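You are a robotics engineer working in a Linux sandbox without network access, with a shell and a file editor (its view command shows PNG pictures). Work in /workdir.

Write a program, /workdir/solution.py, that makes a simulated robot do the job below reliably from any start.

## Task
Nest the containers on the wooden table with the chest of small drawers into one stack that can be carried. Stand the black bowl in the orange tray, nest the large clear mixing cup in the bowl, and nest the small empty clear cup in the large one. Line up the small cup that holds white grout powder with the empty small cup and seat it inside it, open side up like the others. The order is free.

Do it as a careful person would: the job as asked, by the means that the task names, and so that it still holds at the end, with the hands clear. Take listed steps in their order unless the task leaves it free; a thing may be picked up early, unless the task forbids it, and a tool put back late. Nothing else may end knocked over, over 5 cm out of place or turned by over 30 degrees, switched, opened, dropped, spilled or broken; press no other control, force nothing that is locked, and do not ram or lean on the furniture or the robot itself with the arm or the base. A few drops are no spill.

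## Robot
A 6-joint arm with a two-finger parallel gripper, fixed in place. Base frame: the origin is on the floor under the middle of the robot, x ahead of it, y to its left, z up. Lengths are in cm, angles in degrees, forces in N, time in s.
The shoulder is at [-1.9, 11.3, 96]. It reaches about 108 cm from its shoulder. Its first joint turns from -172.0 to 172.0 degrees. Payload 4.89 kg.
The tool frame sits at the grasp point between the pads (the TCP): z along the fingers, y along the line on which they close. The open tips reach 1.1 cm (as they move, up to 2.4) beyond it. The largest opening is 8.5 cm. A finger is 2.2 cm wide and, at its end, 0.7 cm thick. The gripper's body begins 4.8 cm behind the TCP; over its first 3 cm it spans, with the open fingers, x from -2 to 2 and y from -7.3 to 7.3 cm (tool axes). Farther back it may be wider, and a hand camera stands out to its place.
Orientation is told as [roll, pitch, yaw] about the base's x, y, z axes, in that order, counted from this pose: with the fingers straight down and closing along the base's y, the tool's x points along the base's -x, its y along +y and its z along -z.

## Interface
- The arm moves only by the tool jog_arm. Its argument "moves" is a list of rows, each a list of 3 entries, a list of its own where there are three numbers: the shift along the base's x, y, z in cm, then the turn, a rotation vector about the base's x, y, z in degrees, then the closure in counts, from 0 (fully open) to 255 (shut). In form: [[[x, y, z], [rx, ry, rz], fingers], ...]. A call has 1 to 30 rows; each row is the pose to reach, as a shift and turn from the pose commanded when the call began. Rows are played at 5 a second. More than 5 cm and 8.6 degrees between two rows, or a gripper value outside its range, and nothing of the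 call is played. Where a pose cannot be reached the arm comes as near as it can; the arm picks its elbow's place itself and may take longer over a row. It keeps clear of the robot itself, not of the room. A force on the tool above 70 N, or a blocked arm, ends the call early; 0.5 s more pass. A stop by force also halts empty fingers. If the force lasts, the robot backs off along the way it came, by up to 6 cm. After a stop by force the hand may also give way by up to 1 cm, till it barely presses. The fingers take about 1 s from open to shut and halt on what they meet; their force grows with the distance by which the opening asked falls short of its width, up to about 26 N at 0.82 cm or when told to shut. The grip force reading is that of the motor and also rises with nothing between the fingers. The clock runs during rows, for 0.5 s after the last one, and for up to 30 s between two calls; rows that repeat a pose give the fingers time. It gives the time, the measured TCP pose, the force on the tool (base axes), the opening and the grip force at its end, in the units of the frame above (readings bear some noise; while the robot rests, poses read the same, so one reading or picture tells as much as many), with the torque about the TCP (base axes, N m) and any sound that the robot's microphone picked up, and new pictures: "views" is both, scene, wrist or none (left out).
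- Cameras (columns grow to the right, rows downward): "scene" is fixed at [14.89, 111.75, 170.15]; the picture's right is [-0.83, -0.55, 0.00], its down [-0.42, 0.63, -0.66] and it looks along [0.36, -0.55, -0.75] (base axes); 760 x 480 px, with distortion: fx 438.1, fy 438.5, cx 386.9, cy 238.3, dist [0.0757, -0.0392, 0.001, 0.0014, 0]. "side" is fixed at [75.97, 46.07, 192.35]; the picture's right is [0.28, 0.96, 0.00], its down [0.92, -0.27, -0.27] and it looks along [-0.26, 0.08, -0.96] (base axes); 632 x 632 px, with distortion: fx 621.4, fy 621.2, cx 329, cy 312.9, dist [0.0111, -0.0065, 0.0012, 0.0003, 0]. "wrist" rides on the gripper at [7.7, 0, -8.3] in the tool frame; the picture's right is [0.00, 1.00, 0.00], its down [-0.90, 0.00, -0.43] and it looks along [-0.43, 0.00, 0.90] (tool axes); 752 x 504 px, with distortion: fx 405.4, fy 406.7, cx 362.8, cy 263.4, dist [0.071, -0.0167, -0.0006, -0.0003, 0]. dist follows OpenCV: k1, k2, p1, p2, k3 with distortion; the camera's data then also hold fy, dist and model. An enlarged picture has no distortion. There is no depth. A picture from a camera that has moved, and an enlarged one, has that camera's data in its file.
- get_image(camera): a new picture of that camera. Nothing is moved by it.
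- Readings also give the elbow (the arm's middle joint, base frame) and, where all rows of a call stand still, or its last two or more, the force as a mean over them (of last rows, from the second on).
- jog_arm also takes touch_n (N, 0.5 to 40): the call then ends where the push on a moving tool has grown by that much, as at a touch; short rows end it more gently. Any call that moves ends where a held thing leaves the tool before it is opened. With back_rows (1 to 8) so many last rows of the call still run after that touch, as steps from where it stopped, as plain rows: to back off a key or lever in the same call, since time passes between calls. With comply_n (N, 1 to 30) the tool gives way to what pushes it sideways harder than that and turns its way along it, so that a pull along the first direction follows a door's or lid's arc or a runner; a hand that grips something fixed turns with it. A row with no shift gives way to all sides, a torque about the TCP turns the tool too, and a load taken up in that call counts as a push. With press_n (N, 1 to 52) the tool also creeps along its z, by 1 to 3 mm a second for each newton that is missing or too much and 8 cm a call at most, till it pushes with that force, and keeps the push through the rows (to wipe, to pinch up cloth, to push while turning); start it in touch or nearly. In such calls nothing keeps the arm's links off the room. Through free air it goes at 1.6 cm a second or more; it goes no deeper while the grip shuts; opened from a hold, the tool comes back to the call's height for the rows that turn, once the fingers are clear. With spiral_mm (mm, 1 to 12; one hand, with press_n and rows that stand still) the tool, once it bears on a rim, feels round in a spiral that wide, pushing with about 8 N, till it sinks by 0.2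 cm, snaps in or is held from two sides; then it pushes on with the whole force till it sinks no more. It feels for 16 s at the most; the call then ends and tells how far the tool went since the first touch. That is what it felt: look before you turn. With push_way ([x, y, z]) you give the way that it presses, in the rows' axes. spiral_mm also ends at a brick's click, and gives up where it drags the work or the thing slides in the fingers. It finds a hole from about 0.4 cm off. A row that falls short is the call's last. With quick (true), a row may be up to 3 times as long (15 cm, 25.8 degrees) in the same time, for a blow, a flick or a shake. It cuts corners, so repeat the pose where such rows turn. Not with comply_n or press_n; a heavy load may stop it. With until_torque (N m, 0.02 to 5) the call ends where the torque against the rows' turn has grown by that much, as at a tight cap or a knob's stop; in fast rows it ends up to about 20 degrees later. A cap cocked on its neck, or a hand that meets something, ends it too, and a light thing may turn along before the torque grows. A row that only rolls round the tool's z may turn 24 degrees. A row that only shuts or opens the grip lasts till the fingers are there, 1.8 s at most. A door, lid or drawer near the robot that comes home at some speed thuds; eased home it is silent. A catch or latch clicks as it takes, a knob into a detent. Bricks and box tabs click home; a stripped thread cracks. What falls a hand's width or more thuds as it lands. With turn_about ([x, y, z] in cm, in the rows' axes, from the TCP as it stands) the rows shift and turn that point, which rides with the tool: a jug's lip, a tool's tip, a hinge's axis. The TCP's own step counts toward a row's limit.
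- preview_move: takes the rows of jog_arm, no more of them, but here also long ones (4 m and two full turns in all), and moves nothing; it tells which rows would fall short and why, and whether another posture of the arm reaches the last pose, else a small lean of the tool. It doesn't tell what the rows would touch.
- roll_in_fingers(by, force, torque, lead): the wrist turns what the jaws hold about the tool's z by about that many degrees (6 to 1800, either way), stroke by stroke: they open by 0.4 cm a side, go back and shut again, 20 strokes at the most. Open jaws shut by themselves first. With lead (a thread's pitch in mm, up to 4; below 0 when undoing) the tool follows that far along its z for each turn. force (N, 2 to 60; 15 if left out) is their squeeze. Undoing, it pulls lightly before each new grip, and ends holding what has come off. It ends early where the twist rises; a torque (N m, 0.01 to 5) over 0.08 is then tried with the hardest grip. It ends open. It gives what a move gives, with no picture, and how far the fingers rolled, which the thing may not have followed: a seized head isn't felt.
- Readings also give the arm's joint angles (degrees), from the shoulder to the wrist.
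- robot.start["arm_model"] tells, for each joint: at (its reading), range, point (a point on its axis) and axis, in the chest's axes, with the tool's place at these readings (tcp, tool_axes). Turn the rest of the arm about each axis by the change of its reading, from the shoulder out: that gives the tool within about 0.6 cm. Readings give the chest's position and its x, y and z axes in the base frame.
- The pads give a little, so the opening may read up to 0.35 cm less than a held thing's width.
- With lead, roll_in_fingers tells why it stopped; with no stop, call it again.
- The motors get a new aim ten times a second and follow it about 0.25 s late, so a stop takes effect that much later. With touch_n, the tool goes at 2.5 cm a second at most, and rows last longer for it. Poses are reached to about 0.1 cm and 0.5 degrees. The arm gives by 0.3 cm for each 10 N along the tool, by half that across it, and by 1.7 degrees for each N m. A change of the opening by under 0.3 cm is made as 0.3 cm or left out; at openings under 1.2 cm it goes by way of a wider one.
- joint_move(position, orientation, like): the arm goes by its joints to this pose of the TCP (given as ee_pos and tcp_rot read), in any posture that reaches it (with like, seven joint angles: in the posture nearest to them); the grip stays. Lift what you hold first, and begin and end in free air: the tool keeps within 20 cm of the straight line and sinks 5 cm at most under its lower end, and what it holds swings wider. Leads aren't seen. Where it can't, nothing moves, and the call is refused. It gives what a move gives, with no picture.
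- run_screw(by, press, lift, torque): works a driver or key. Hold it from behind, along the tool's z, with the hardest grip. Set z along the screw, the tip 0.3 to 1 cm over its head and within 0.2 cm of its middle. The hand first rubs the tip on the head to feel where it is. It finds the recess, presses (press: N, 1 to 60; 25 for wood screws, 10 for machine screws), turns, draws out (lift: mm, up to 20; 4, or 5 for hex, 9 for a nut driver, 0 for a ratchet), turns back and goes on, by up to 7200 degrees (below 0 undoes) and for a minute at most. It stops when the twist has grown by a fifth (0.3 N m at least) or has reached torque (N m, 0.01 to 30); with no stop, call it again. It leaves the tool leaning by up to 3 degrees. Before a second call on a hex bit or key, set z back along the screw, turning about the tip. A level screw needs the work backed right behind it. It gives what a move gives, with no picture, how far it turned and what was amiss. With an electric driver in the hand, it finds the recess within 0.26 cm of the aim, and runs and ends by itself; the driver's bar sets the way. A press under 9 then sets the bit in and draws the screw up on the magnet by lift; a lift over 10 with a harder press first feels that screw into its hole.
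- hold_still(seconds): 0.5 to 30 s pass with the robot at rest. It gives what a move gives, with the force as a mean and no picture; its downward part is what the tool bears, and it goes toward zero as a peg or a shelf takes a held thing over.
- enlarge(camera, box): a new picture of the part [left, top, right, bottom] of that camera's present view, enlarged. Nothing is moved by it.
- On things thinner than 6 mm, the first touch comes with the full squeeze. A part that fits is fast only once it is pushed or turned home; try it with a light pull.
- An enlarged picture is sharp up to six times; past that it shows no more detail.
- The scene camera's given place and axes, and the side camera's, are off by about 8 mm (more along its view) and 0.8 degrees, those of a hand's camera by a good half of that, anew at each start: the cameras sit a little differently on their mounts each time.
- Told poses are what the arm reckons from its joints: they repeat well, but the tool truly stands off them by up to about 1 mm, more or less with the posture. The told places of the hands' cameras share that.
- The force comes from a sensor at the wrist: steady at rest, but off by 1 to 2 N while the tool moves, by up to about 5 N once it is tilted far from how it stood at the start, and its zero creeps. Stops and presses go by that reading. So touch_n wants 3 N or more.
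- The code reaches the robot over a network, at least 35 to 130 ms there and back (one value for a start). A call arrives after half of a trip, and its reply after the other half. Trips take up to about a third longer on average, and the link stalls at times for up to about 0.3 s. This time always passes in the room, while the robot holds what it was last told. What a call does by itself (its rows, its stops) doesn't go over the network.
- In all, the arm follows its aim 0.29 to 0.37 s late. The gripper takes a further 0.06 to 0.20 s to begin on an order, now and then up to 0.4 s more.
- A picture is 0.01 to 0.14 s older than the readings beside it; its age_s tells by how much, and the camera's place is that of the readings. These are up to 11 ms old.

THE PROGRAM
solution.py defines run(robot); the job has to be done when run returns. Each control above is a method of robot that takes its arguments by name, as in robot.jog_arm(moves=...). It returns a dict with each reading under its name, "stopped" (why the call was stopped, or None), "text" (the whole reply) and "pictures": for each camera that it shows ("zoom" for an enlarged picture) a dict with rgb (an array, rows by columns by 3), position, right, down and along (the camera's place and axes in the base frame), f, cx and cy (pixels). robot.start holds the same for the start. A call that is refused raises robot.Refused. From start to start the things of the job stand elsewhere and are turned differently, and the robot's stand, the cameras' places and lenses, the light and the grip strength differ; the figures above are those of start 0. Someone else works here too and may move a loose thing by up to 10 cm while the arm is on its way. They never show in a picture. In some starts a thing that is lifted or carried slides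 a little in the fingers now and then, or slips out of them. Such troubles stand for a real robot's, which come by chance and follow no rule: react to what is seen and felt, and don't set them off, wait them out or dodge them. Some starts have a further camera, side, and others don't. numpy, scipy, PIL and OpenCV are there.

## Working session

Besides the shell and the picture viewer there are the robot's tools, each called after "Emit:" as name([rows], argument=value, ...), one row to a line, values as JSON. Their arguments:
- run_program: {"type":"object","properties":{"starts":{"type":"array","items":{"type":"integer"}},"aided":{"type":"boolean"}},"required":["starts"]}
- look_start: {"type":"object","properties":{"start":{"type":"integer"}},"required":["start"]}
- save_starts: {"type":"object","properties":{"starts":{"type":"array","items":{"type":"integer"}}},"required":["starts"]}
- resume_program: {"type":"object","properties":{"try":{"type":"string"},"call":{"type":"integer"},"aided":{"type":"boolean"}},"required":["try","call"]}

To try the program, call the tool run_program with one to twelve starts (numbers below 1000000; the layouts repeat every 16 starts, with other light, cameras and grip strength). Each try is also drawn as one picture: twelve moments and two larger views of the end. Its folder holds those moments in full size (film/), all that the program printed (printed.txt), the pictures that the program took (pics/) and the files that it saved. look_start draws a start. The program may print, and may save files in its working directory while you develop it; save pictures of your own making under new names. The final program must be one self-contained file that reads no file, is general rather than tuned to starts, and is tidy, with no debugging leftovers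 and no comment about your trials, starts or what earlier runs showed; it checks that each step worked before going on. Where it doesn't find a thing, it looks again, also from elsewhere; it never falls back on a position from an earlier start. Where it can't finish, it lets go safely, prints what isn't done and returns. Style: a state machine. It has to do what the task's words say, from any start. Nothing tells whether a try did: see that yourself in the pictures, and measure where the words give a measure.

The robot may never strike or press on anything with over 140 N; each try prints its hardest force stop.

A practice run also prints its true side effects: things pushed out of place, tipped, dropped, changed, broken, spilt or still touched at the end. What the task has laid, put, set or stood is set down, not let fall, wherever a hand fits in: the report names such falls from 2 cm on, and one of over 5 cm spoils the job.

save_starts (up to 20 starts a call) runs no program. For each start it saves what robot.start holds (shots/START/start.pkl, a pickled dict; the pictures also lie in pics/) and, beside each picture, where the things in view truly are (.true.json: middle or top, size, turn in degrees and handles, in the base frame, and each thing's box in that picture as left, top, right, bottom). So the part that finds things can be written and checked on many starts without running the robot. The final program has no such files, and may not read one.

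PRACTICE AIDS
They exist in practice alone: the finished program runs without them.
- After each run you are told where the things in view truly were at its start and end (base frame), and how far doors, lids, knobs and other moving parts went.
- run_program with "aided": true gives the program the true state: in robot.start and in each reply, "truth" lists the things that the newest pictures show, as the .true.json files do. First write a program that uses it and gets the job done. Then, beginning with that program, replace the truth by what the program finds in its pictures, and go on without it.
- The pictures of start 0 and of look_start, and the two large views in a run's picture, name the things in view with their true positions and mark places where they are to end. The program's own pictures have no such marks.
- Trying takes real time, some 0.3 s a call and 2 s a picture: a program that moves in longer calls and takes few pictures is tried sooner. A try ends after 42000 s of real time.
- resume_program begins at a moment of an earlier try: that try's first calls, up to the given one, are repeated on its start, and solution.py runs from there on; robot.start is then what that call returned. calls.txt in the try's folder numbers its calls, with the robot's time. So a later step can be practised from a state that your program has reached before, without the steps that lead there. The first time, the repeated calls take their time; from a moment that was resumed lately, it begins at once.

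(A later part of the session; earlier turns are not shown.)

```bash
cd /workdir; ls runs/002_start0 runs/002_start0/pics; cat runs/002_start0/calls.txt | cut -c1-200; cat runs/002_start0/pics/004*; python3 -c "
import pickle,cv2,numpy as np
o=pickle.load(open('runs/002_start0/out.pkl','rb'))
ims=[r['pictures']['wrist']['rgb'] for r in o]
cv2.imwrite('/tmp/a.png',np.vstack([np.hstack(ims[0:2]),np.hstack(ims[2:4])])[:,:,::-1])
cv2.imwrite('/tmp/b.png',np.vstack([np.hstack(ims[4:6]),np.hstack(ims[6:8])])[:,:,::-1])
for r in o:
  for t in r['truth']['things'] if isinstance(r['truth'],dict) else r['truth']:
    if 'drawer' in t['name'] or 'sample' in t['name']: print(t)
" 2>&1 | cut -c1-400 | grep -a -v PNG | sort -u | head -20
```

```text
runs/002_start0:
calls.txt
film
film.png
out.pkl
pics
printed.txt
solution.py

runs/002_start0/pics:
000_scene.json
000_scene.png
000_side.json
000_side.png
000_wrist.json
000_wrist.png
002_scene.json
002_scene.png
002_wrist.json
002_wrist.png
003_wrist.json
003_wrist.png
004_wrist.json
004_wrist.png
005_wrist.json
005_wrist.png
007_wrist.json
007_wrist.png
008_wrist.json
008_wrist.png
009_wrist.json
009_wrist.png
011_wrist.json
011_wrist.png
012_wrist.json
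012_wrist.png
013_zoom.json
013_zoom.png
1 3.4 s jog_arm
2 5.9 s jog_arm
3 8.0 s jog_arm
4 9.8 s jog_arm
5 11.4 s jog_arm
6 13.4 s jog_arm
7 15.4 s jog_arm
8 17.0 s jog_arm
9 19.2 s jog_arm
10 21.6 s jog_arm
11 21.8 s enlarge
{"position": [70.73, 48.62, 119.05], "right": [0.701, -0.7131, 0.0013], "down": [-0.7109, -0.699, -0.0772], "along": [0.0559, 0.0532, -0.9971], "f": 405.4, "cx": 362.8, "cy": 263.4, "fy": 406.7, "dist": [0.071, -0.0167, -0.0006, -0.0003, 0], "model": "radial", "age_s": 0.044}�PNG

IHDR���N�IDATx^T�ْfّf���2��d�"}�/�W��+��oZ(ͪj�r��C���f��Ե���Q����9��ç�������_޿{~��j����������߇���?|�~�b���ݻ����z����Ë�����|xs}����/���������z.y������\v{s;_��|}5?�x~|��n�����i���s}s=��{�n�����:_̭<u:iW�����y�������;��Ww�7s��7��B��ct�^ͅ���5��yڿ���N���������؃��/F,�����6#�0��[�%�ir��i��޿�f��3�b��-����F2��.�������<dz{us����O7nn��k�?�>=>����H��
���U�(�����n�rF,j�z�\=?�������_?���w��N�M�j�����?���,5�]p�r⿱�;���v�;έ�ܫcn�oon>��7w�v�}����h�8��������۷o��F��=�=�e�cE�_\��t�-�F���od��ԫ��Sڴ3W==�H/���T,���e����}Fȿ���v��r���拠>��*��~G)��|��hX�[ӵ��l�<w��3n�>�p�2�U�*f�S?��*#����<�L{<r�{˓�{S�cڭN�4��6O��O��5�NoĆ�Uo�C�����t�����Q`6:�|���;�ފZ^|x~��w�Z�i��{�ű[��#�o����ǀ6�W�y#�<���Żc�s3��`x�W�%�ot�Hָ��:�7�_w�^
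�V�
v�(���BƮ�����>c9����
�3tul�0�u:��ے��Jpr��Aq��%�ܽ����������?��?�������O������>y���Aǯ^�>�{�F��w�%�k�ɴ12��oFQ8�՘�3��U��ŧ�����~8~r��W��������_oo��non6!�t�v�b�Hb��%1�G�J�at;��R_��E���u�b�p�p{;9OG�����'}qs�i�.X���'�0�9���y0��ka�&.k?��=�}|���g��<Ea>>N�-rp��x���4=Q�~�o�cA<D:��?��?>=}��/�F��v�~G����[#��bDz�S�\ߠ�j1��t�����G���Hc��t��j�^�0L骖��/~]]OL��V�%�����Z�\�~	����q�D`$e#�y2��(�'_]�mn�'&�H�f���"N�W�d'�
����{q�|�O��?k�z���(ӑ�\s{s	��݋7�;��0cƊ�Ǭ���q�D�'��	c�KmP-�-a��.C���h��
����Q�xM�ZQM��|�w�뀘E�	b-�^�qP�H3O;p��]�?܏G�t)=>t!~z���=N;��8P"{���Do�n��id"�����C��Q��>�L��g��ȯش#�y�bƩ{�l��"ڎkI2���ظ*�8ar�7h�����8��·㱆?4:=׸����F��S8�<E�'�|�j�|c�@��է!UV��J���ݭ���n�2�T�#����詐%��=K�
=� <k�|#;"R#/�O�m
����,Ѽ���q�0�D=�ĒzP#��L�U�e�����O�XE��#�0_��إM��i�>�M�"3�8;v��P�D&�",jv�q�Mt���%N���%���y�;ت�H:"�����K�0Cp$�Y�c����>#��6Z���hM{��3GΊH��@�V^8Vy�0h�gP
P�����h��8����P�V���@�f$J�+3�8�j���G\8��a����ǟ���i8��~����?���^�3!3��:r�F畩zP=ʈ�h���	TܘGZ�|����?����t5o��N�#Y��*Zn0!�ĵ!�1� ���3	�$T����$	��1'"����q�mf6Y�:���zʞt��tQ����y$���-��\�0�ӴKx.��c���������|5b$x�$�y���� Ѵ�Q[��A���@�I�'e٘�O�h��3L�=�1L�k��3�z�l�'̏wwC�̇RJ�:��a��$���2��:��2��r�9B0BCC��rx*R���3�b�pC����h��J�ە��y�O/�U��AX���%تj�'�v"!��-ubm�3��G���7��Z)��@��8G��,�Ъ�\�4�Hs4��jX��;��C�4YցX�����_��A����f��ZpOGvD\��� 4w�ڥ|Ōa����(2c@�@E=b��`�ϯP��	��B���0�0_9�y(��dEDP#�.�L{
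���F�����`�J���J�8� ����~0�G;���LhUL�2<μwl��僞`��Ň�U|�]��gA�*&,}	��mt��q3�[>�%)�<N��9������<�r;E��Kv��2w;��G�&5w;��)����_k*�&���E���:��Iݭr0�d�\���3���}#�o�d��qAGj�i�hʒ�!J�L��0��-&q_�h�X��
�6
Az=[�"�v莑]7d��n��5-��dEk���)	L�%���&/y��+�Ӯ�
&Z0��V:%d���Ԙ�����o����<*q4�N�B�cXf��r�WYbQ���k��A1���XSf���B�	�`D�NGEQ��zr�%jZ�7�8����qe���˗W?�9����?�����?�z�ɔn�9L2���}�'WKJ&F�S��D;�����yz��������3�X��=%|`�!ܦEP}T�S;ԓ)�A<o,�ߵ@�P8�)�èf(͒����3�Us���ڷ�g��;m@m3�R`O�~�I7��
5���mn�j���Ϙ��^}^8�չ������Tz�O�ˊ��X�������h�����;�'R���E`�D��6�.����L����0���6�*�0�P(�`��K�n�����-blJǇ��)�k�ɤ�#+R"`�YcY�*������DFV���8��N�y1�~�գ5U�v���~.�Ӕ/HhHջ��b�)桋�W$%���-v.��*7�Gc�YIHђR<!�q�K���0���H�����+���'u[���pp�02�D��D^&#{�2��9R�c@y���s�o7i���4�*�1W��.���Z(�.�=�$+I)��L��!u0�o�J'�(1��I�u~��U�z���K����0Y�-����<�X��ؔ6'�2Ϩ�A��Φ2L��b������&F�#�`^I��(��8%��t+�P��`0��*�f��Ԕ-!X;n�f��s8I,<!��Ű�������7E��q��oQ+ӌX�b�t	��ă�m)!��p&����Sˡmo��\��Bl=	x���73�:9��*&1ćk/��ʪ[O�J�IU(Ռ%.}�ZMˤ8(C9�x.����H���z$$�=���['��1���9��`s�J.EoJ�E�*��Y��,ĊIqy���=�Ʈ�2�(���l��y13�D��	���`�KMw����b�n�V���pӦ�����N��0�t��W/���\<�T���0���>}���_��;?���O>�����C�~Ιt�%!c�ɧ�oq�0bb��-�|f&u~�������~��W#T�Om�+�3�WS����
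"�S��r���\�5��\�|5OT���X �փ�$B&1��h]x~�t�UlZz)bX�Py,�U`2`�f���d��4'��C�(�s�RD
4����.��f2|�ݐ�K�(9Q�x�����xyX~���Ɩ��Z��,oA��n�Za�ϖx�$�1��ǔ�L7ۍ�����%��o"��n+����"4+�����s�L�G�tF��2؋bV"�#��$�dB**�7��hS��?�7+�p�o���/m���[OP�x�N|�F���E��m�7�&h�`>�� �����ժy��{n��]]=<ܽz5�r}D�i.	���j����!��	*��00����/����p-�6s|���t�P@Z��ц�C�Ӣ_)�Z���v�~JS�W�qj�0��8)��a�)U;�&/6�`P{P]=�Ww�h�B��r��S,c*T�駨c�i~u��[��끚�&�
G�翂c�5�>��P�1*�����1j��*S[{Y��'\��US��C|,v�@-4�pX��?�do��=�F�P��N,bB�,$��%�A3��yx�r��4���-�q��z'������,u�9�i�H+Z�ۣ��h�DP���D�����(7B��[2����NH���G� �Y�7b�)���	�Z;Ma7~��$9��S̊���H��8s��6=��+����Q끦WVsmU����IR�#z-��k��Ȧt4դ����\��~��3.-
��<�O������p����L��+�t\ڍ��ȝ����N Jhh3|w�遁�D���������>�df�Y��B�5��1.�V.�<m�tST\�T�.L�e��sݷ�~��_�����|Ra�it� -�Q���-s��NM�eu$�~�����Nr���x2J��F>W���J)�O�O/���ɿ������kf�.�t"С�L|j��`���a�<+ߗ�k~�zQ�AL��[��hӮb>8-Ä�Y@L+R�^缔���
�nZO;]	H�H��.�C	��!��$I��h-:�١W�2t)�"m��X�S���0��|�4��d
j�`b6�?�;I������
���t�Z�aT;�1�F>-Ù��
\�׷i�� �,`��0��;��FT�x���H�\�Ǫ�`!�t��Rd?���t+��@)����KZ0$gꍕa�p�y.������蓼W`��Ί�������Ve���NE�ѡ{Y+k���yD� �Y`:�a8���p.k�)�Zא����M7{>J�$�˘'`�K��L.֬�v럌��Ѻ؈$��9Iud�wΈu��`]��ȷCn&�n{
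��$��>	7R�~b���B�ꞬY2�lX����Z���H��t��c�TD�7,FE2�`З�Azg����V��<f���<��\���5+f���[��;�/�h�m0��O��~��y�%	��A.u�U-\ƈ1�I�]O*[PW�Y��Y�]��1^pբE�F���z˟��5�	�J,*�j�p�BBĨ��k�EJ����	�vDu-�q1�}�Q`*CgAz��/��D]�8�<Ο�3e�J�=`�Q������'�@�Y�o����)9,�B���
�1NIf�,TtMӏ*7Lqيi�|b����Ggk�mqVE-4�=7��ǲEN���"#c\Se�7a����t�0;�t?����!(�tƙ�K���o���z̧���O���>���g����׿�����}?K�gO�ӣ�^�)>b������ϲ�<��&�EV�_�bef����dS(���\j܁���:I� z�8/���	�E�t��uk]�5�b�0���32G�贓u���HC>-	�.�[_`�K#���~�=����.�Z��|�nI�p�C����2$�A��|p�V��~��S��D@D�y?�ǟ��[2%\�t Anpg���_�UlV��m����y='��N�a�}W		��1��"�-\	�L�;*�lt��겻�*ø�X�=<NPQ�Y?���	��$���5ϛ��c�E��^"��wV��Fi�C�f:��dL�\F%��l�ҌVv�Ȱ=qQ����&/�-�.M�1ʫ��VV�Z�f�H��&7��������ej��G6�<�E3�:���
�`����=�b�ٹ�pԸ�.~�>dm�����@v��"�ҳ�Rv�x��n���l��ޖp���ZZe�Sh�
n0N���,����V�J�5�.u�p� �?�a�|_|',�d�{:�"՟TC0�-�����\�֖Vb]fX�>���x7˙�Ėa���%E��a����j�侰��3�э�Q	U�`�_�b��6� ,��z���SE7l��?��B	��|!�UI@���"T�S���8h�-Zk|y�!mt	���L��"ӹG���+5n`R�|��m����г�:.{��iH��m�P8��O��i�>��uԪA�浙p�~9���|��AM��d/5�3���:t�;�+��y�ss�J�,�r�MSi�����7[�`7,v0�2���0;v�{s��۬�C*S.n�`��q!ts��?��?���f���R!_⥆�rZ���2�r�֗�KL��N'�j��?��O��_���˹�X�>�����]LLA�5��L���D#�\�&�3Ps3z�Y��R[U�.��uܳ��O�Kdi*�)��ǣ���6�2��b��������mIÞ+f��g̥V��=�!u8no��Pߪc���EoiH���+I`z���&5��gS%� �BVa�_���	��v-MV�~j&��������������x���V���t�tG�+|���6�AHn�b�`ϰ�骍R��-�Y�$L��M�C���.Uv����u����斗/_��C�XQC��D�V��=qW���V�͕�b���ƶ���<Q���&4�2._%>�+��[;�s/�G�¹tG-�7�Ɲ �R�`^ a^&�p�4�tL��lܵ� i��J�4?܄[x�+��A�~b�.���kCz�t��5)��[@�%�c_1��=���X�#n�,��/I��>��܁�R�	�;�#>����3D��x�dT^b�p�<�GP�Ն �A*	2]����s�)�п�	Úe`m�8j�T8������l������pM�`NUV%�.��ޓ��L$�Y��\.?W���F��y(����j'Z-��O�[�w���o7�]RA�Šnq���LX�D�`^���圙��E����Y�d�E��cm�ӣ����kw�j
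!k��=Z�zq�1vPa��D<b�e�v�*��4̜��lL����%�B�F�'��z���,���C��b�X�������^A���a��X��bϖ�f�^^i(���_u3�Kgԅv]�K�KzD`��6%m6ݚ�e�H{�2�����G?��}����Y�2c������@�uQ�
�ܸ�Zv?�9l�T0^}�������_|1�M�N�A�ki��)q;�lFѠȠ�~���0	H�WrxR��q���7��yW��3`XK/��a�����z���̡�b'��y���h*�p�&��6S�������;HFΤ1������E��T������{L��i&��^���￟k_�|��;c|z��J��{�(���̾ͼ;9ʝNeW�I�8��V��c!~Cir76�+BHe�������(qw�Ah��,R���Rv=֥F�}�
P���n��F���\nr�6aǰ.Koi�A��̩9�=d��p$*��_�Z�	�YG�,~m��Ŀ�Z�T���6[NQӐ+L��B�Ch���Cd(�!��(�8&*����I���:E����3}�B)3���OQFG��ͯt[:m����|j}iy�@޷��k�,�oG��lθH)���2C=DBƕ������|�7�$�"�֓����I 
M�l�	VA�
�?�fp[uPy�@�I�]�	Ps����Pn��e��%���Ҋ���5�퍾��:.������
�N�#�@�}E���,|��K�m����IrT��<��Ҧ�Y����8��M��l�,*a��"jA�-k�oj�鶰1j�+�|��Ǌ�պ���!�V�Qe��[����x��YA�ҝ�/?���iH�9��ۖ����3Ƭ����ܥK,Ҕ�k�������T+���|���v����Z���Y��uZQؑ&؂�D�(]*Ҵr^#?�qs<T���id���Z�@N�czӠ�S���~�Az�Q�1��t,4r�L#��KBŰ�L8~����~6���
���$tj��X�ac1�`�����;�8ad�����g?�ן��'��^�+�t����z>��ࠛ��>NO�iWl�	^e�&#d٪`��V��&mF�X�W���]$9�L���D�q�MZ*|jP�*�Jб~0mhM��8ұ�,�l�?�V{�R��?�X��Z&>VU>#v˛.8�{�l;�����y��*6+L�!�%���م���2�C�n�c���(à;��7QȢq���Pd��zJS� ��D�#f�~�W�[��X�	;XB\��b&_�G}>��Ѐnň(+�U�����\~Vc$�S�ڍ	���<����qΉ�3o�f���>B�&�'/��7:����ʚbٟc��("A���DD�Ss��c�,���c�M���++����t�JM�|��������Z����?���A�\dʴR���S��h�(. ��Uw|��2�7;��+ʭ��,*��ӷ:�"�v�`!��s��xV,�`~��$�A#�*�)�-�rQ�A�=*�������*��g�-����ĬS��Jy2���6�.B:����aPvr��QT���D���g����;D����i�2{����e9_V�6�IC�.�6K�m�����b���kh�0��h��*�ND��<�vMk!;5Kyi#��̮$�Y"mc�Q	kf���kZ���<A�4p�M�6	(>�P'E2��"vF����~��ķ��G�fi�ϧ�U�����x3�r��QF?A�����u�\Ƴ4�Be���E�,�
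YdOdʪ*�vL����V�^�'����N�+���dV�M��D�#~/K�{0&�@kU��Ʋ*F�'�#y��`v�
�M~�ɧSb�,��w���)B�Jt\6�����)ak��u+��Q���w��������/_>���(Ţ��ق��S�Q�}c4Q:��.�������Z��߶�E��F_�rC�2�f����Uct��O��L{ڐ�qΫ�J��d��tj�5����X�fAR�S�r�T0�:b�?b�B���o�\�T���f���`�(�,8��H��-a2Ꮁ�J�8�٩5s�L'M�S٘Y��P��hnz7���CWq���5�i(�2K�8�M�3�!�V�?Q[�H�*8� X�c����~nP�Ь��^2O �,U�_�V	7���l�[�q���T�=Z�9�M4!}?�mu�\-4�7|(wR�e͉��y�?L9�qr>��t.�3��,d�~����f8�e�(~��I4�U�B����ӯ%�<h�a8���'��{�Fޡ}��E���Vxm��Re�砛��f�v*.�6j�:���B��8����'l�4:���F��`��g��>�kb���w9���tM���"Q�.�o�ͽ|��������Ǯ��$*��/�Z��yV���I��OΔ�!S��M�;�S�h��T�n� z����V�̼��zkţ�nG�-�<�E
�4k�R�a�t��P�S��K��LՆFU��X� BȐ�PfB���8/���`+�0�Xg�6�X�`тu-f���RDJ�Ţ��|�ā��Q�#c}�5�ي2�Щ9����A��3u�����e�g��]Y��1$��V���Emd�`�à`�f5G�?O��9��2�H��U#�ac�*�NFB����<�A:YM��E}�K�����q�l�U�oG�����2��:b�~�r$��t>�8wq���22��硔U�!�u�
�V]���j���'9��Z�k�k�1G{f�Ĝ	��Gh�g�9h���qv�t����SL�����M�lA���7��������r���W~�&�-<�Ż�I
*���BG��J�vL��.w��D�%UyG�3�n_�Ў���/qY���o���+T��6��~��2�4�z��4�<�d
�F�T#ؕ1֍�Y�u�1J�Dz�lQ�x��*.�
�)�,��#���vs���eSHԕ3�����訠9?q���)mH�6+kC܅�����J�SU��&m�qi����ׂ"+��I����Y<+O��U����c�mOշ*�b��7��2���Zmg~0"�����!,�Nv��queO�4
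Ƅ�x
���J���aD~/�P�q���u��)���kt�̭��}Swˌ���<L�{5c�.����0��
��xq�V��h�_8�]��o�D��`-H�L,�A���7t���W&��ό�]�Dn�=@z�����	n#����o:�{�:���m(CW��Z���5&�jعl����@+[��h^~��pY0���`��x{q�|�L�+�s�HݺV0}��w���\i�V�Ŵ�����QY��#�+�`�J�P�ݞs�9^o��v�-���Jlu�U���s�����55�.�D2�9ة�sP�"0:��xB7��CK~�%G1������˻'&��b�t�|�tn�+�<Mo*���8~k�a��vI��*F���e�����Av�8iƪخ&$cC��!�9���1ɖ|�B�7a~6Ldԝ[�<��%�)����
K0�d��9��5�(G��J'���F��4�����ᑿg{ذ��j�7'�1C�c`5�׼�?#7B܀�c�3.2+����L��4y���C��*D궺�k9���7O����U�N^�����������'������y��!Z-b1Ft3m���ݖ��]]��@cv��1�b��$���m����Bp���t�eQY���,��,ǳ�B�N��%n�Uj>cj�Pp�����8ΊS����b-K	;L�-շ7ȩb��e����P�v$AvdK�W�� ,ʺ�D��J#��'��x7�d�R(�Z(~LyI����S�a&b�XP�j�>�t�����c���%,��:�&D�i��&v��L&+�,���=c�`��w�l�d�IT��+F�T�|�3��P�)	E��!�M�>�`n�;��ލzO�%�]h���94aed��dR-��^$�iʚi���Ȩ�)��[Np-����L��yF�K�M�������sa��nWX�q����w�h���g�Ʞ��q�"ն���8-�9��
����:�3rH����W�x�9�x؛[F�>Z����\��f1Q_��mP��M^X*�EDd�f��8X����j:�K|�	(�]Lٙ�z�IX�BAK|��^�ab0͠ϓ�=i<jA�
��iӂڔ�s�F�wۥ��"8'
D���^­5��w���X�N�fU��;�N
	Y�z�G���k��xH��'�;�H\^���r;/�#S��ӌX��8^�*�)T���>�#�Ws��ppVmD,r
�ϲ��6̓�WۑWO,W��;�ҩ���G9��ߔ�3c+�D��2��ҥ����b\�<#���@��8�2�f��_����fj
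g,8녉�Ε�b=I����ө�,
�Z皸�xY�2�U�H��/�.���M/��6�J0n�>�
#G�+j`IK�4l�_fS���b��C��=cR���4�ˠ���k�u�����׻��������g?y��7lZѻ��}��t���]�*���6�B����� P)9;�#�Z��?�zT��x�N6l�y���E㉌g�x4ɵ-��k	�Dw�.|D��a�p��Q��G�ə��jbq�o���:6QzU!�s��x��Jk�$���S���ّ�c�}��
��ubj�&r6�Q-K���B��Ҵ}a�FЮq/�V�����+��F���!��f�uoG�U��У�q��uWs�L�i���I̠ïFWB�5V/��E�-O���6*��׸T����#&�_~@3���)4g@wҲ�|8`�1/�TC�7�A�muM�
���0옯M�gm�/H��Y���`>L�d���G�"�-�"lZ'@��$����>�htx5���U������I�(e�W���Z.ţõ�|E[:���g�;W�e<��~5�e
Ħ�n��n�ڵ�Ɓ5W%S]��h(�#/�R���B`x��%f���ѳ��x$�$�i�D<�OG@���U�>��ب�ԥ:V����r��fKs��.xe����~|I�.�VDszۉ<�D�,a,�DP��BE3Q�[���|�����c����v�(����#ǂk)5f�.��M����y�PA�AOU/7�gj�>��'6�$ɎoU$#g5fd��������T*p��Ga�����g{��KBl��j�v���K�o��q�x�Ih
�\?�;CX�b����
���"�XZ\�56K��"Z��F+�$x]'�:D9VNJ#��?O>Ո�(��Px��Ea�_sk�J��La�s���М���VJG>y )���c��m�-Q���#a-1��<���/���_���_��ofr>�f����i�s;.�}�<@W݁+ۦ,��qG���]�9IT�v��r�?���(ֹ�� �iР���3R�� �L-ڢi����,K
�?k��7���+��A����ԍ�P������:H�.�k$fCq��NϷ��,/bؙ�B����
�̌� �F<���@n���������ݯ.��f d,馞o�]��\���,���=���U��c_P�2�'�#���n^�[�v�)zڝ��$��?}b6��t��e��w�$be��uVC�1U�3c��'��y��C�l1ka�����ӈ�㞌a|*2��/���M�±,��:g�ê�fʑEv���D"L�@�g�muq��'��V�1#_����ۥ��P���:!o�����|�o���b@�L&��k�Q�D���������� I�94�����Y�j���Dӣ:VJL���@'�������=:�u(c���\1�y��<U1�a�����t^(�Jh�Wk.hjGKϊ	�s�8yW������3��bd`��J��ćQ3�I:ڟE^�\L� S��d�bG����6Ykh�$lkb���DX�*��u���IV��y��	�s���F�@3��OH�߂3�H�T�;iړ.?�x%��(�C&�q�	�}�c#$m٩}u�.�Q��E��)T֚�OG�>ڦ֓�Ћ�&G����,3[ueF���<�%X���ME��zu#y����V�3�M}�w��e�|ƂkI�R�.ٺt���f%<��D�څ4)ۏ���z�&�����Sށ�l T�}�9,ΝG�i�����qI1d3��<����o��<ˁ&<�E��	�,U�Y���t9Ad���"�$l]B�+Ca?���R�;�X�Se#n�;]���~�q���H:�����w+��ٜ�g��ii�!"r֩���,^�dX�}�Y��x={t9獷U#�٢O�e|Y��ye%��p$93+V	o2��Ьa��Wh����<�:��zzLf�/8�6���>7�6�f��0�dSV���.>h(-?����]Ji4ߐ�S�r�Ӌ|2��7�2Q��������q}�=]Ѥ���D1�}÷����lsR����Ocn�
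�b��S�\s���P��Pw6I��5��&$0IEؐQ � �Cy��'�rZOE��[I����K�gN)����I�̒f��ֳ���F����&K�at4��5>��.˺�a���ʬ��l�V���!{ʗ�`35�'c�m\"���7:�.r��>��v׵�OT�-�:���������� �T#?~d u�eC�x?vM1��N�.�w��-F���+��"gz�9}��<��fn7��ϳ� �W�(D�P�����|�5��}:��@���N!M�Y�J����buiB#.cl3c��MKݴVVf�Vx�Y}H�:=��%�k��C��)�QG���t��+���Gg�c_7F*8�#��<��k����iA��J�)�[b���f��T탺�]�z@���)5HA;���̳5Z�7H�]]�n!���;�B�y������U��s;jv�m�`uTf���i�2 o����Y�$�5Sh�r_�k�Tĝ�i;G�[B�Vޫ�\G�t^(v���Zw�h�M�
q�5sKU`y�aC(�*E����.~�O��m��������?���o߼���	�C"Z�=��P�g��t\����p&f����#:ϥ��軗?��6&R3��;@DԺ<�څ������Ir�1�У��r>n];�(���-�o޲湉a�	CWJ�=�\D\�d�d�{~||;�)+�߳��ICU��7Ѧ���SO[G�1ʭ��� A��E�#�����T^W��}rDӦNT�vj�>��yɸ���0yq����&���v&�g�2��?|�\
&.1�Š��w_0���u#tW��8���ܹo	�?��no�-e�q�:"�I2�N��k�d놈�e���g"L�tᇨm��IJ,0Ӿ@�e�&ج;k�e�<�0��p�N��jQ�Ji���3�y��s-
8-����R71h5����iY���7�;����s$z�6j����т��GR��^fX��.�w�m�tc:rY��J�Q���A.��͎>b��,U��_��.���+��o<��)s����u�"��J�Vȗ���	��aG�r��5݀��w��vKʝ��E�kD�ĵE,������Qp�@mPb����t�b���E~�#2P6��>��r��:�L&z��^@�ԛ�E��[�KT���@4\�q�12"�;Dۚ;�S�p~5�e?Qdn�V������ d0^66x�&����}%Q�.��
< truncated lines 178-3549 >
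...��/�zɀN���${I E|M��P4G!�F�l�Y�?�co7���,��C~gg�V�N�A$�'���/�W8)PM�X٬.8�������d[&�e7�b�iD�H�tVơ���|��sO��ٝ�~8�f�.�KU�CP��d%N3B+�&�2����a�.5]��MTN�I�G���(<�T�t��w!�n����wQ���ac�>�U���E�,��B[��>H��?�z����F5 ˝Fp��M�$�#H9��	�y`�0[$�Ls���p
Y_;�Mh���N�	�׸c���&-�n���mt��Q�!zJ^�3���j$��̹#�N7�+�۶�72\��2gM�Ρ�{a>8���΂d�s|M.Zb��e�Tz0.7vJY4J����p�ד��25-3����LG68�_�+����^sUbC�c�b\ا]�-b�F4~2_=!RaEſ�����1�բ���YjU�͙~8�qX/9.܀���,������������P���&d�� �����\ax����?{�ݵ�/?���/Ô�>�ɽ/I�ɛ�����v�b�gh�f��3W��RsbN���a�`Ē_Ftb>��=T�xĩʊt��Q�� FX��q�_�Ϥ���1X�u��jU�d�_I���a�g,� ����ֳ��4-��PBig�Ɋ��!c^%Y�n�6՝�(V��&�@Y\��*H��2�j��Z��lgCH\'�黸�`e�D�i�wz꾨�FS(`2Z�B]�U\a�}V�wX|���kP��fI�
�|b�י�t������s���5n�v[�us��%�,M�Z(c=��(�n\x��a^��dѬ�C[�Z����/N� a�ѥp�-���qMt� 4?�P��|0P�͔B��¬�K�k*�=��_,�Ҵ�������b�"kp���q/����~�FZu�411�d�0S�~�����y��-�L��A�XZ
&����>h��Dw[���a#!J:�P	�~�����������RN�V��RD�G���(П��7�Ԝ]\����O����u�}�u���#Tr�ATw��FQ#VĪR�?�ٰ�@��7�VR$ܪ�����l��9XG���{\���>�,�{�y(ς �7\����3su�V�])�G�-P�M�w5d�¢��`-/��ռ������j1ђ��c\/h?�n�.nR8>�/f%a�jxS�F^�0DT'��%�^F����t���O��m㟁ܘ���O���kFN�n=u��&`RXmEr`m��,����`����8�8��P�F�ϲ��R=+��!�T:֫B�T�%�d9�!�\o�A�1A�^������W�b���8���S��ؖQ&0@`]���Ҝ�����o�����ĢC�_�AR����zslv�DA�9H��li���s���.�Q|j��P�U��_ G�?���7�˯~�x���1�o�D��u(��'g�钶>���h)0�l�f6�tj��(��:
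@Ѣ��E:��(�Ǵ�\t��a�Ɇ>��_C3��Sh�U�͚PG�V��_j��� �&d iblù�_�<='v�ܒશ�\���4�a����߼���2���z��cW]��<xI�H��Q>��M�	A�$+ox7�#T�1;�u�n��g��qMbw"�����H� 7�Y=P��5a��urA���0���4L�Ϲw����xc�!w�j�����aќ������-�S,넺����Yc�W���شɺL b3(8��*�H*���4�䤩���6�:�������̱Ԁ����.7�<�$ۗ���3.vo�v9��7��1E���3�@M��3��>���=U(l٩�$'�[8�7���k-�M�%�Fg�����8��!�2�r�!Z>���V�M������g���?=}��ڍ��v�N�Q�0�@C�0.y "%���{��<z�������o�!��J�TI3�!������@FS�8߸�@�p����E���Q|]��c�6��@������^���(Qޠ�u��:���d�����B�G�B(헳��踬����4|���NU���B��q< )ĕx��L�f��la�I#V�>Ǥ�kS��Yy����=j_��g:.�����-��S7�2�e�;��\����;S:kW��D^e�5�7P���}���tR�3�%��th���脕L��@��$֭2�����.!/�%����}��'��(�бD�5�Dg=�|)Q߽ǲ*m���Y���3r��٢j�Xvo�6�p���M}3�7�*��
�ݙ�J��{��=��?�r�0����~x>��gB_��)()�<����h�ly��ɓ9�����f����eK�Z��Xc븹x��`�v$�|:��WL��h�0$��K��|����L�>�z�`�:9;ܯn��/�҉Ł�@m���4�FЛ�f%�������-=��!p@��CT&d�j����[
�=�'�p�y���p�aDk�Rِ��	��8%�B	�rj�B����B�R._�9�Xg��^�Ɖ�f�c��w�j-� &^p��J��ŋ\dlG��Rj�*�Ք<TO�I��Pp�٩k��+"4HŞ��(NǺ��6^�N�z �FҌ&h�ڬ!aJkS�U�^�ѿ����@��}+��ol/��EBہ�Z��jq�U����3 ;��{t�1h�4`!��-ά��"갧�:����/��0�Y����
�6��kG���H����*�-xe{��+|L�I�3�J�[�2�;�i�»�11���y�������O�2�khfӎ%}�%;��s}�98;�e��!w�|���wN�~���N� y%�*����eyT_�G�to�[2��]�̍������i�2��ɩ|%�̠/�r�r��Z�z@��Q�ٿif�c�����C�G�F��Nq����p�ot�ϕ�}l�0��l���\#�T�yp��	��D���6&,9�^Rx���f��{��5�H4�߇��U,���|��-1�NEK#P�9�������qk�U�8*՞�� \d_��53Q-:c��s%�㨙f�[/?&�N��jo��<����#˚'<_s��ܕ+���G�ڐT�	O30�q��2,����"������Xc���)��Vp������b���� r)B�Y9�����0/��F��´z��ݟ�짃O�/i3�+��e��X�޺3��Wg�r����~������_��)m!^�1ܓ���59e�Z��e���5{N�E%Y�WS���V��s}�#7��	i���C��M�l�J�I��)/�-I �H~H�ο�<G�Sx�;.)ϛj9�_Q��� 
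@��������Ŝ����\�F�����n)���&1Ͷ��M2��9�ȫP���w�w}\�C���g���[B%��c[�F����k��
��TNA�2+�f+�2��H�%��V�~	:�50�B���l�C풁�H�N��{�MJ';��MQ*�i�r�!�Qt��BK\0�jp�
$C�>40�TCս��L91�a�n$o����ɞ@�Y76�?gyԊ"��q�ȇ�&�#O����ˇ��ϔ������I6� j*K�i����-Y��:��$z�)yE���"
�~�J�v�7|�
�,ţ6՟*#9|qו�!�º��Q�|B�������׿}���T����k(������8�
,$���~N��t����;g�s��~�sc�(N�/w����z`�uQ�X��!�U�n�xu��>O>�!B/��H5�Udɸ��<�y�2e;W�v�5�Ҏ���y�}�o�V���zۙ!X���þ ����*�@�/Bdy0g�S��e���)�i�_-���n4`�����6���z�����+	��̻19�2:ǀ�}}��a��t0(��-qu>`!�|of��f(j3E>�~�EE�	�?`���U#j�<>���L�X���-��ʞ$۬��N+��:	SQ�����_W�8��ӎ��R�X��F�����T�9#�����W�0�.�_�qqF�4�n��ڲl���`�ѐ��<�#,I��Y�Y[ּi;�@�y�\�9�fN��lX����ͩy\"��CCm�A�\
ڸ�|����?����_~��U������B:Y-a�t��2������g�b��	���)+�$Po��UFU���?���-��������9f�6��"��m�>q���e%r%�������.f(V�IIDATkӻF�Ak���hDl2��9�Q�a�=�?�Mz�"Z�����NZ*�0�IG�Ν�Uqrʕ����Bh�"k6����W�%�O������"b�����Y��,�����~���1��+z�h��4�8Rы�>�S��p49�,��8��܊(�Coљ��"լ>���]����ǩMr��3����.�E���sK�t�8
~5�m���A�PE57GKǚ����w�L�z�����I	�_9�0��n�D�$8��G��b�J�6^�zH����ss?N|�����V�j���'�f�i�5rH�I�����VY�y�V����������+���#A�Hs�E�Ng+3r@؍o����/�r�{��NM����ϟ��t�_�y�"�@Q��6%R�`����J�x���kUQ݇ºP(���3�q�_��*�.ur-UC��mvq�]�H�;��:��Ʊ��Csl�k�I��t#)�3���&J"�I�VB�T����E�+^���Gc�>�C���|��:/�=ks��s%���'7]�dV����FW�0F��ਜ਼A�<\ϐ!͒���ƛ�J���W�D�6���J���e�-�o"�^����H�Q����Di&�[h$Bv2�l%M1n-f5[�6��م�� V�Ի�7oj���>j�wRU�b�j����b�"���ػ�� #X<�4gIB��eib� �c������O�����V6��'�}�|�͘Lr�`���|�`C��T|�$͟���Gw��fGS�M$Z|��\�P��M�5��-�0T�U1�P���Ρ'�G���"!�k�l���HV`'�(����*����U�U\Mc����d����
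C|vB���r1Sfw�O�ݵ����6����%R�B��
�d�bx�.���sv[�1�Z%ؒ��5;�Y�éI'�������e�x�C��#˪����˅��'Y1��j(rK���x$�E�c폆5���O	�$������5J�ը�u"+�E`mlV�W�weD��UX�F��%��r�|s�n�ka�T�M���4�a�k)
�L-��Ǹ�'RuEV�0��)��i���T<�j��q���� 1@�$b�VL��|��V9P��,ڊ�ZyDKwAw�@T^�XK����NJ2�8�����\�\5���`��O��+�Z币P	��;�vd��ٰ������Tϸ΄�\�^6�T�	�v��T��y�����-�f��΋�9(�&,ܜ��n~��	�ظ�0���{��T=&� ��-�.���'�ke6��g�L����!>�Q:��gw�P�y�]t_��v���	��t0tTס�zir��LH/��G(�7��/Lj�Lu8g�q������x$����!������y6B��A�����D�`.��q����n�8\���׈R��#���싓Ӆ8i�:�L:�n�3��f_�
j2eFv��x3��։����e��j�S�6���<�D��j����:-��+*
���\��
���(}E���өs�L60������,�^��/
����n6n�����H�Dٓ�)��Zl�L�dI\�K����߾�k�>y�����x�����s$����ۗ�EO?�]\���S�b<0炝���Y�|u�շ���'_��:�.P���֤B��_C���r6�'BC���Fvk�L����7��*K������F�З�(�\Yp����~r�9k�d����A���U�Oa���� ��{%7R론�&�G {R�L�7��u���4�C�x�$�d���Q��0�\s����!����s�@.��ʙI�\G��Ó+6���fh*�\b|���$�����?ٮ���S+8#w��S3�G�ȯ��|a�:q_)_D�&ǨL���I�=2r�`S��(t֧�Z(6���;���U�ɤ�f�&���������\>�=�7��v�;�����-��G;G�	%�]D.���n�n�Y ��M�6@�
��@�ͱChCņ< ;d��9Y�o>Q̠,�{�_��#��|ğ�K�~w��ii���U��!���Y���zXel[<��t��4f�	Lm�~��\��Y��ß�2����8J˕1�X�"$N8�E/�̤��Z���c�l-�\oت6�@�{po�������~7��[-DL0C�i�DLĤ���:�˥�����2ǔ����b_N�f�����X	W�����&�Ӭ�݇�.�9��"}Js����UA���wZʞ���*>�/Q��Tz�N*��
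��w�Zxr�����jб��-U���Va�yr���cx�vi6c�tM!��q�L�$Kg��(�3"L��%U�7)x��1�Gd� �벨]�J*�`�o�ˀ�lUrYjy���9ɂD����}T�A
��5��3��L�^:�]�˭+��E��E��]B��	,��D��8�k�ԁ��@��%@�[�(&rT=W]��!!)R�l�n�Y�b:�Nn�~����^�z���_�x9[�9@H�T<z��ܡ����N���Qj��9I��dV����IďDRkQf`���1���Ɣ�*��iB�<��0���x��<bJ��+��sax��A�_3�֫�øR�|򎩮�|��NF�x�s|���lU��U��z^��56����ܭUDm݀�k�m���*�s�8vQm1�Iw��I2�e��rHE�8K�:3u�t[�����4�����.ME}2"4u	����L�^]Т��6pde`�D۬���D�`q�$#����A:�k�wWװC-��A\GIDDT�EM*��Y}Y��\��)�u�W�V�=*��*3v���X�H�-��ef6^��������?*����=��{b���s���Y'�(�6��:�\ ��r\��T.�<oeD}s*`��A2"��md��q��J�iy����z� Ep`�I 	�ʿ�)'_�nj����F
��\J�����a�yg�|��������>�a�S�s��X�KX5䶈�����T?վCe|·�������ۧ������={~����1�2`/*	)�I�[i`A� &���{[5˞r�k����';�_Y�����"f���?xp���O>�\��W/�
���/~`�[S���-�>U�hV(��n!��y�v-xDT�̀�%J���`9J����,��&��<�Bꛏٯ^����|2������[�d�Ş	~���M0���?E��{�Ft���ě9��E����@g�����d�f�,)0qGJ�X��r���!S�F8�k�m��ۄ�9F���Vة�h�Q�]����j�y�DF���Rk*ѯ|}E�c4����1*�.��F�b�����j��ŖfmӦZ�Hi0�P��,զV���[��|4Y�ّ=2M��:c��8��͝��`,֪%�>V6�d�y~��ӧ��|6�5%�8J�J�g�X5�k椞��Y�)�ە�hjGŰx�6=`M�KK�V-[��h�����E&!0�v��r���N���k�y9mewKt"��(>[*��E�ikp�D#��Y�	@�\,]���Y�m5G��J��8���@uvڋ�{n[���0����J�I�@�̯�1U`z��[��H�>(���ꖨ�� &+���)�i����!�L��A���,�i��;��f�g���<��@}��pm��S6�g����tR��p�Ѫ���DD��'�/�B����(�l[q�C��*��6|��=9�\�
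�����ee�:�I"iB�&ym���B�����I�׮걤�U6���4h����SIMxI8!D���<�/f��
8>�F�x��o��+P�ʭ�����2)V@���|��J��)zR(C��{ԭu�{~2���7O���/}yq9��yx���$lk`�f�1MW(�7�<�n���K��&�1&���zz:�:�ї/^C�6�p�� K1����)'��������V%��C���"���l�b,�>D��eH�ܼyk*g����7�޽{���8i��rj(_�z��%��r��I
��d���_\c�)���J�D�2����D2å�B]�o�W�Ѵv�_��a�0�L���N��SG��[�V��D(.�	DD�y��udg���!�L�&5b)T�e����w{gN�!�XS$���B�dy@k���*ܢ�$���0#�W�CM4�7;��)��+��ѝl��n�u�t��s�I�&�E	=��N�?�-����$z�"KsIk
�s䣌:,.���������-�|�A�9(�d.Q�������K��ْM�S��ViNW���(�`�ǎ���c�?�.մ6��2����/?���O?}4�����&uۜ4��}�yUq!G�g��}˩7�9��-zi��\�(�t��T��u�0s/�{�<��x�m�PR20�#���G�4+��yk@ck$N�>2�I�l������\L!�o}C%�S�ifC�����el���{�v��g,g���a��uK�ʗ�rh=��ͨ!�r`���Em.��p��s�Y8�r/�
�0�1����یt@�b�a� ���͝��th�l�,�f�	�w�%*|���H߼��pױ��HC@1�{��eAr��6a���ٮ;��}.cnf���v�͟@�߮sp��/�h�H	�MK�5�=������.����4���Ik�x�-A_9G��"�Q5�ba%y(Ȃ��m����O�$E�������+@�
�a��1�F��<�xC�IIqƹeN	��>�7�dJV��uԹ��R�yjP����ǿ~�V��}�b�k��fY�Gu�z��H��cg��Q�B�v�FQ3�9htB�;�)��G�#����N�cκ��6+Y	+�	�B
�a�=4e��U��mBk�6�u	��c)��|����<!�Шz���<��������/�(&�Q����#���s������fr�^�4U�����aӓՍ8��%E�%����E
a�!�9&�$��mg�<C\���P�I�ϲ�
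���~IX&`���]#Is�����;����liV����O�,��YC�T+<B�&g�W��b�c~y,�lK��K��`�j�O��"in�	�� [w�y���v�qՆ� 7����y�N3�hC�GႬg�ų���m�P����_�I�
��f�r����IC��p�:$v�&{����N�!�;�݁ʙ�|،~�4�Q���J���|F��O��/��W���|ܙف�|-C���,\~@��	
I&ouj��?����7������R�Ǐ�2��%K��l9b�2՟A1���������t�g灾�4	��0ҴQ�n
8�C��Js�̌�6X��$D����i!�h|�K�.�T]���c��G��(�}�1��[�4/q�3��;/��C��ٯy�����$���a�fg��ӳL3����h�!�=���j]���j�F�y��az{eK�O�j��*�`�dC��C���$�έ�"����5�����2M�E��0(�Ļcd���`+��j���E��Լ�&j�ܯ�}s�IlC�Q���a������T��+�U\�RM�Vi��y�Pc�+�W��^]waY$i�4�Ng�m��>JK\�y�P��{��`��6��R��&�[t�V)l��;)8�7]ݰ���� ��&��\zߎ���|\�@ct��?��{O��ʴ4����T��&L3�qc2�NC�^����>��]���m�	��gof�)YwN�I-Ư9�' ����%�Q��n����?�����V������'>�o�-��ďm��9G�⨤��jvF}rjIHv.�)<5&U�q��:���-�����,�Tm���7�ͮ�y����wwj��^LY��AĻj`_�7e[�U���C�%���p����0�XZ��8%����kmȈWl����-dT����Y-򗡟�<=a�p33���+2k��hz~;R'�3�wҋh5�[��cʹ8���;���̿f���ͅ	�#)����H�r&�"rK����tV�ZԍfâT=q?����1�vs*�g7Onݾ3�������e���q\[rNA�8� ����3zh�.љ�C>�ްJ�xA萹̸��l���O#����H)���- �L����чL���/H�t_:{�Ҋ��8G�f/��T}��O�y$2��a5���>{y��ݧ���GY�s�9�toC/:/#�H!`��2I�xQI}X�v��6�0C=��j+�k]��7������r��b��Y��B�`p�F�f@|�~�d��3ۃ-����c�㘔��EONn��iΠ�x|�6���u�%k�����󀃞ө�4�h� 1R���L��<H�<*@�	���0�u i"`��l*�=E�K���˰Ȫ��*N��vǳ˛~:l�!��҉4H��to����>�?{�BC�٘���E�4�L#.+��c:tt��LIZu�=\��D1&RZb���~ӣ+�Rg�����աP
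e�bE��EA�t!4���J��E��J�ۺ���B�m�,�k!;��p����
J�G蛯qwy���#шKu(EY�p���Q�Ng�1e+��X(�&^����W]G�����+���;���Φ�Q�����_}�-��ɻ�����6H/[��i׼*kK�\��I����"պ{��]�w'8����<x0:2ɏIr��w��W��N����x���G�!s�#��n���g_�rM�nBr�Lq������1Ƒ�r,��\*~��l�	�=_7��XOA��q�޼9�q�o0�c�d'�T\O͵'e�r�������词qgj_CTz/W̝�L���y�+��8�q��V�J�5_��s͢���N��S�RD!���Db��H��3s*)�
u��Z�#i�PO-��6�.YM�-"W��k�+|u���;�,9`�ʜ��	���(̩���4^T���&��Q+�R��_�qr���9G�{�O�������lѽ�u���x��S�3����Ak��[���YN2;&
m򵝾h�}�\e�F`~��)�_���\�~��_~1K�s��_������4;���"c3���B1wt+8e(���f����І�F��`y�^5a��g����w��߽s˴��ĕ���lč��!q��"~:�C�Y�-͒$l����Ԅ�bG�������)�	Ys}b�
�˖-��827V]s
<H3A�ٕ4mOS'�R``8�����k�Cm~�cK�N3��&�_$�K��{n�[��^�|A]�57���N�z;����`��99~�2��������킍2t5��Qrԋz���zz
ېLn%�lG��4=��Q�	8�vH�*bN���1��cF���0T�lM�l�N,,����ʹ6�s5����+-P�(����'+���$!r�D�;�mD��!?n�I�7k]c)um�)2�Á�MDҨ���s%��8��3�Ut�2t�:YM@��P:$���Bw�١Gji��
���V 5؆=8�*�l`Q��8�W����;�Fén����ꐤT��!rD�"�Z��Ӟ5#X�����vkR��i����Ҽ��0g�~3Ft� ���-"̏��\��O��?���7\ ��IG~�e51U�b��g���>¥a	;H8�`�@A�F�X����c<'J|��|�������^�|���ߞ�3a���;!�hgL���R�GH�1���bS�Hl4�yYig"L_nN��"h���M�ǪQ��a�<�*�y!��9�ؼ4�|�6��'40e���w�O��{S~D[�������"q	a6}����8yJI\���N�w'�f�{�f�L����1Y�y~N:�q~��x��f)�n9�t	����<U�������� ��/1=IEND�B`�{'name': 'black hinges drawer', 'centre': [52.5, 115.5, 99.9], 'handles': [[43.9, 106.8, 99.6]], 'moves': 'slides', 'axis': [-0.71, -0.71, 0.0], 'now': 0.0, 'shut_open': [0.0, 16.0]}
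{'name': 'braces drawer', 'centre': [64.5, 103.4, 108.4], 'handles': [[55.9, 94.8, 108.2]], 'moves': 'slides', 'axis': [-0.71, -0.71, 0.0], 'now': 0.0, 'shut_open': [0.0, 16.0]}
{'name': 'brass hinges drawer', 'centre': [64.5, 103.4, 99.9], 'handles': [[55.9, 94.8, 99.6]], 'moves': 'slides', 'axis': [-0.71, -0.71, 0.0], 'now': 0.0, 'shut_open': [0.0, 16.0]}
{'name': 'brass knobs drawer', 'centre': [64.5, 103.4, 91.4], 'handles': [[55.9, 94.8, 91.2]], 'moves': 'slides', 'axis': [-0.71, -0.71, 0.0], 'now': 0.0, 'shut_open': [0.0, 16.0]}
{'name': 'catches drawer', 'centre': [88.6, 79.4, 99.9], 'handles': [[80.0, 70.8, 99.6]], 'moves': 'slides', 'axis': [-0.71, -0.71, 0.0], 'now': 0.0, 'shut_open': [0.0, 16.0]}
{'name': 'crimp rings drawer', 'centre': [52.5, 115.5, 116.9], 'handles': [[43.9, 106.8, 116.6]], 'moves': 'slides', 'axis': [-0.71, -0.71, 0.0], 'now': 0.0, 'shut_open': [0.0, 16.0]}
{'name': 'dowels drawer', 'centre': [52.5, 115.5, 108.4], 'handles': [[43.9, 106.8, 108.2]], 'moves': 'slides', 'axis': [-0.71, -0.71, 0.0], 'now': 0.0, 'shut_open': [0.0, 16.0]}
{'name': 'elbows drawer', 'centre': [76.6, 91.4, 108.4], 'handles': [[68.0, 82.8, 108.2]], 'moves': 'slides', 'axis': [-0.71, -0.71, 0.0], 'now': 0.0, 'shut_open': [0.0, 16.0]}
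{'name': 'nickel hinges drawer', 'centre': [76.6, 91.4, 99.9], 'handles': [[68.0, 82.8, 99.6]], 'moves': 'slides', 'axis': [-0.71, -0.71, 0.0], 'now': 0.0, 'shut_open': [0.0, 16.0]}
{'name': 'nickel knobs drawer', 'centre': [76.6, 91.4, 91.4], 'handles': [[68.0, 82.8, 91.2]], 'moves': 'slides', 'axis': [-0.71, -0.71, 0.0], 'now': 0.0, 'shut_open': [0.0, 16.0]}
{'name': 'old hardware drawer', 'centre': [88.6, 79.4, 116.9], 'handles': [[80.0, 70.8, 116.6]], 'moves': 'slides', 'axis': [-0.71, -0.71, 0.0], 'now': 0.0, 'shut_open': [0.0, 16.0]}
{'name': 'red nuts drawer', 'centre': [64.5, 103.4, 116.9], 'handles': [[55.9, 94.8, 116.6]], 'moves': 'slides', 'axis': [-0.71, -0.71, 0.0], 'now': 0.0, 'shut_open': [0.0, 16.0]}
{'name': 'spare drawer', 'centre': [88.6, 79.4, 91.4], 'handles': [[80.0, 70.8, 91.2]], 'moves': 'slides', 'axis': [-0.71, -0.71, 0.0], 'now': 0.0, 'shut_open': [0.0, 16.0]}
{'name': 'tees drawer', 'centre': [88.6, 79.4, 108.4], 'handles': [[80.0, 70.8, 108.2]], 'moves': 'slides', 'axis': [-0.71, -0.71, 0.0], 'now': 0.0, 'shut_open': [0.0, 16.0]}
{'name': 'worktop sample', 'centre': [19.0, 102.4, 89.0], 'size': [10.0, 10.0, 2.0], 'yaw': -45.0, 'tilt': 0, 'foot_top_z': [88.0, 90.0]}
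{'name': 'worktop sample', 'centre': [19.0, 102.4, 91.0], 'size': [10.0, 10.0, 2.0], 'yaw': -41.0, 'tilt': 0, 'foot_top_z': [90.0, 92.0]}
{'name': 'worktop sample', 'centre': [19.0, 102.4, 93.0], 'size': [10.0, 10.0, 2.0], 'yaw': -37.0, 'tilt': 0, 'foot_top_z': [92.0, 94.0]}
{'name': 'yellow nuts drawer', 'centre': [76.6, 91.4, 116.9], 'handles': [[68.0, 82.8, 116.6]], 'moves': 'slides', 'axis': [-0.71, -0.71, 0.0], 'now': 0.0, 'shut_open': [0.0, 16.0]}
```

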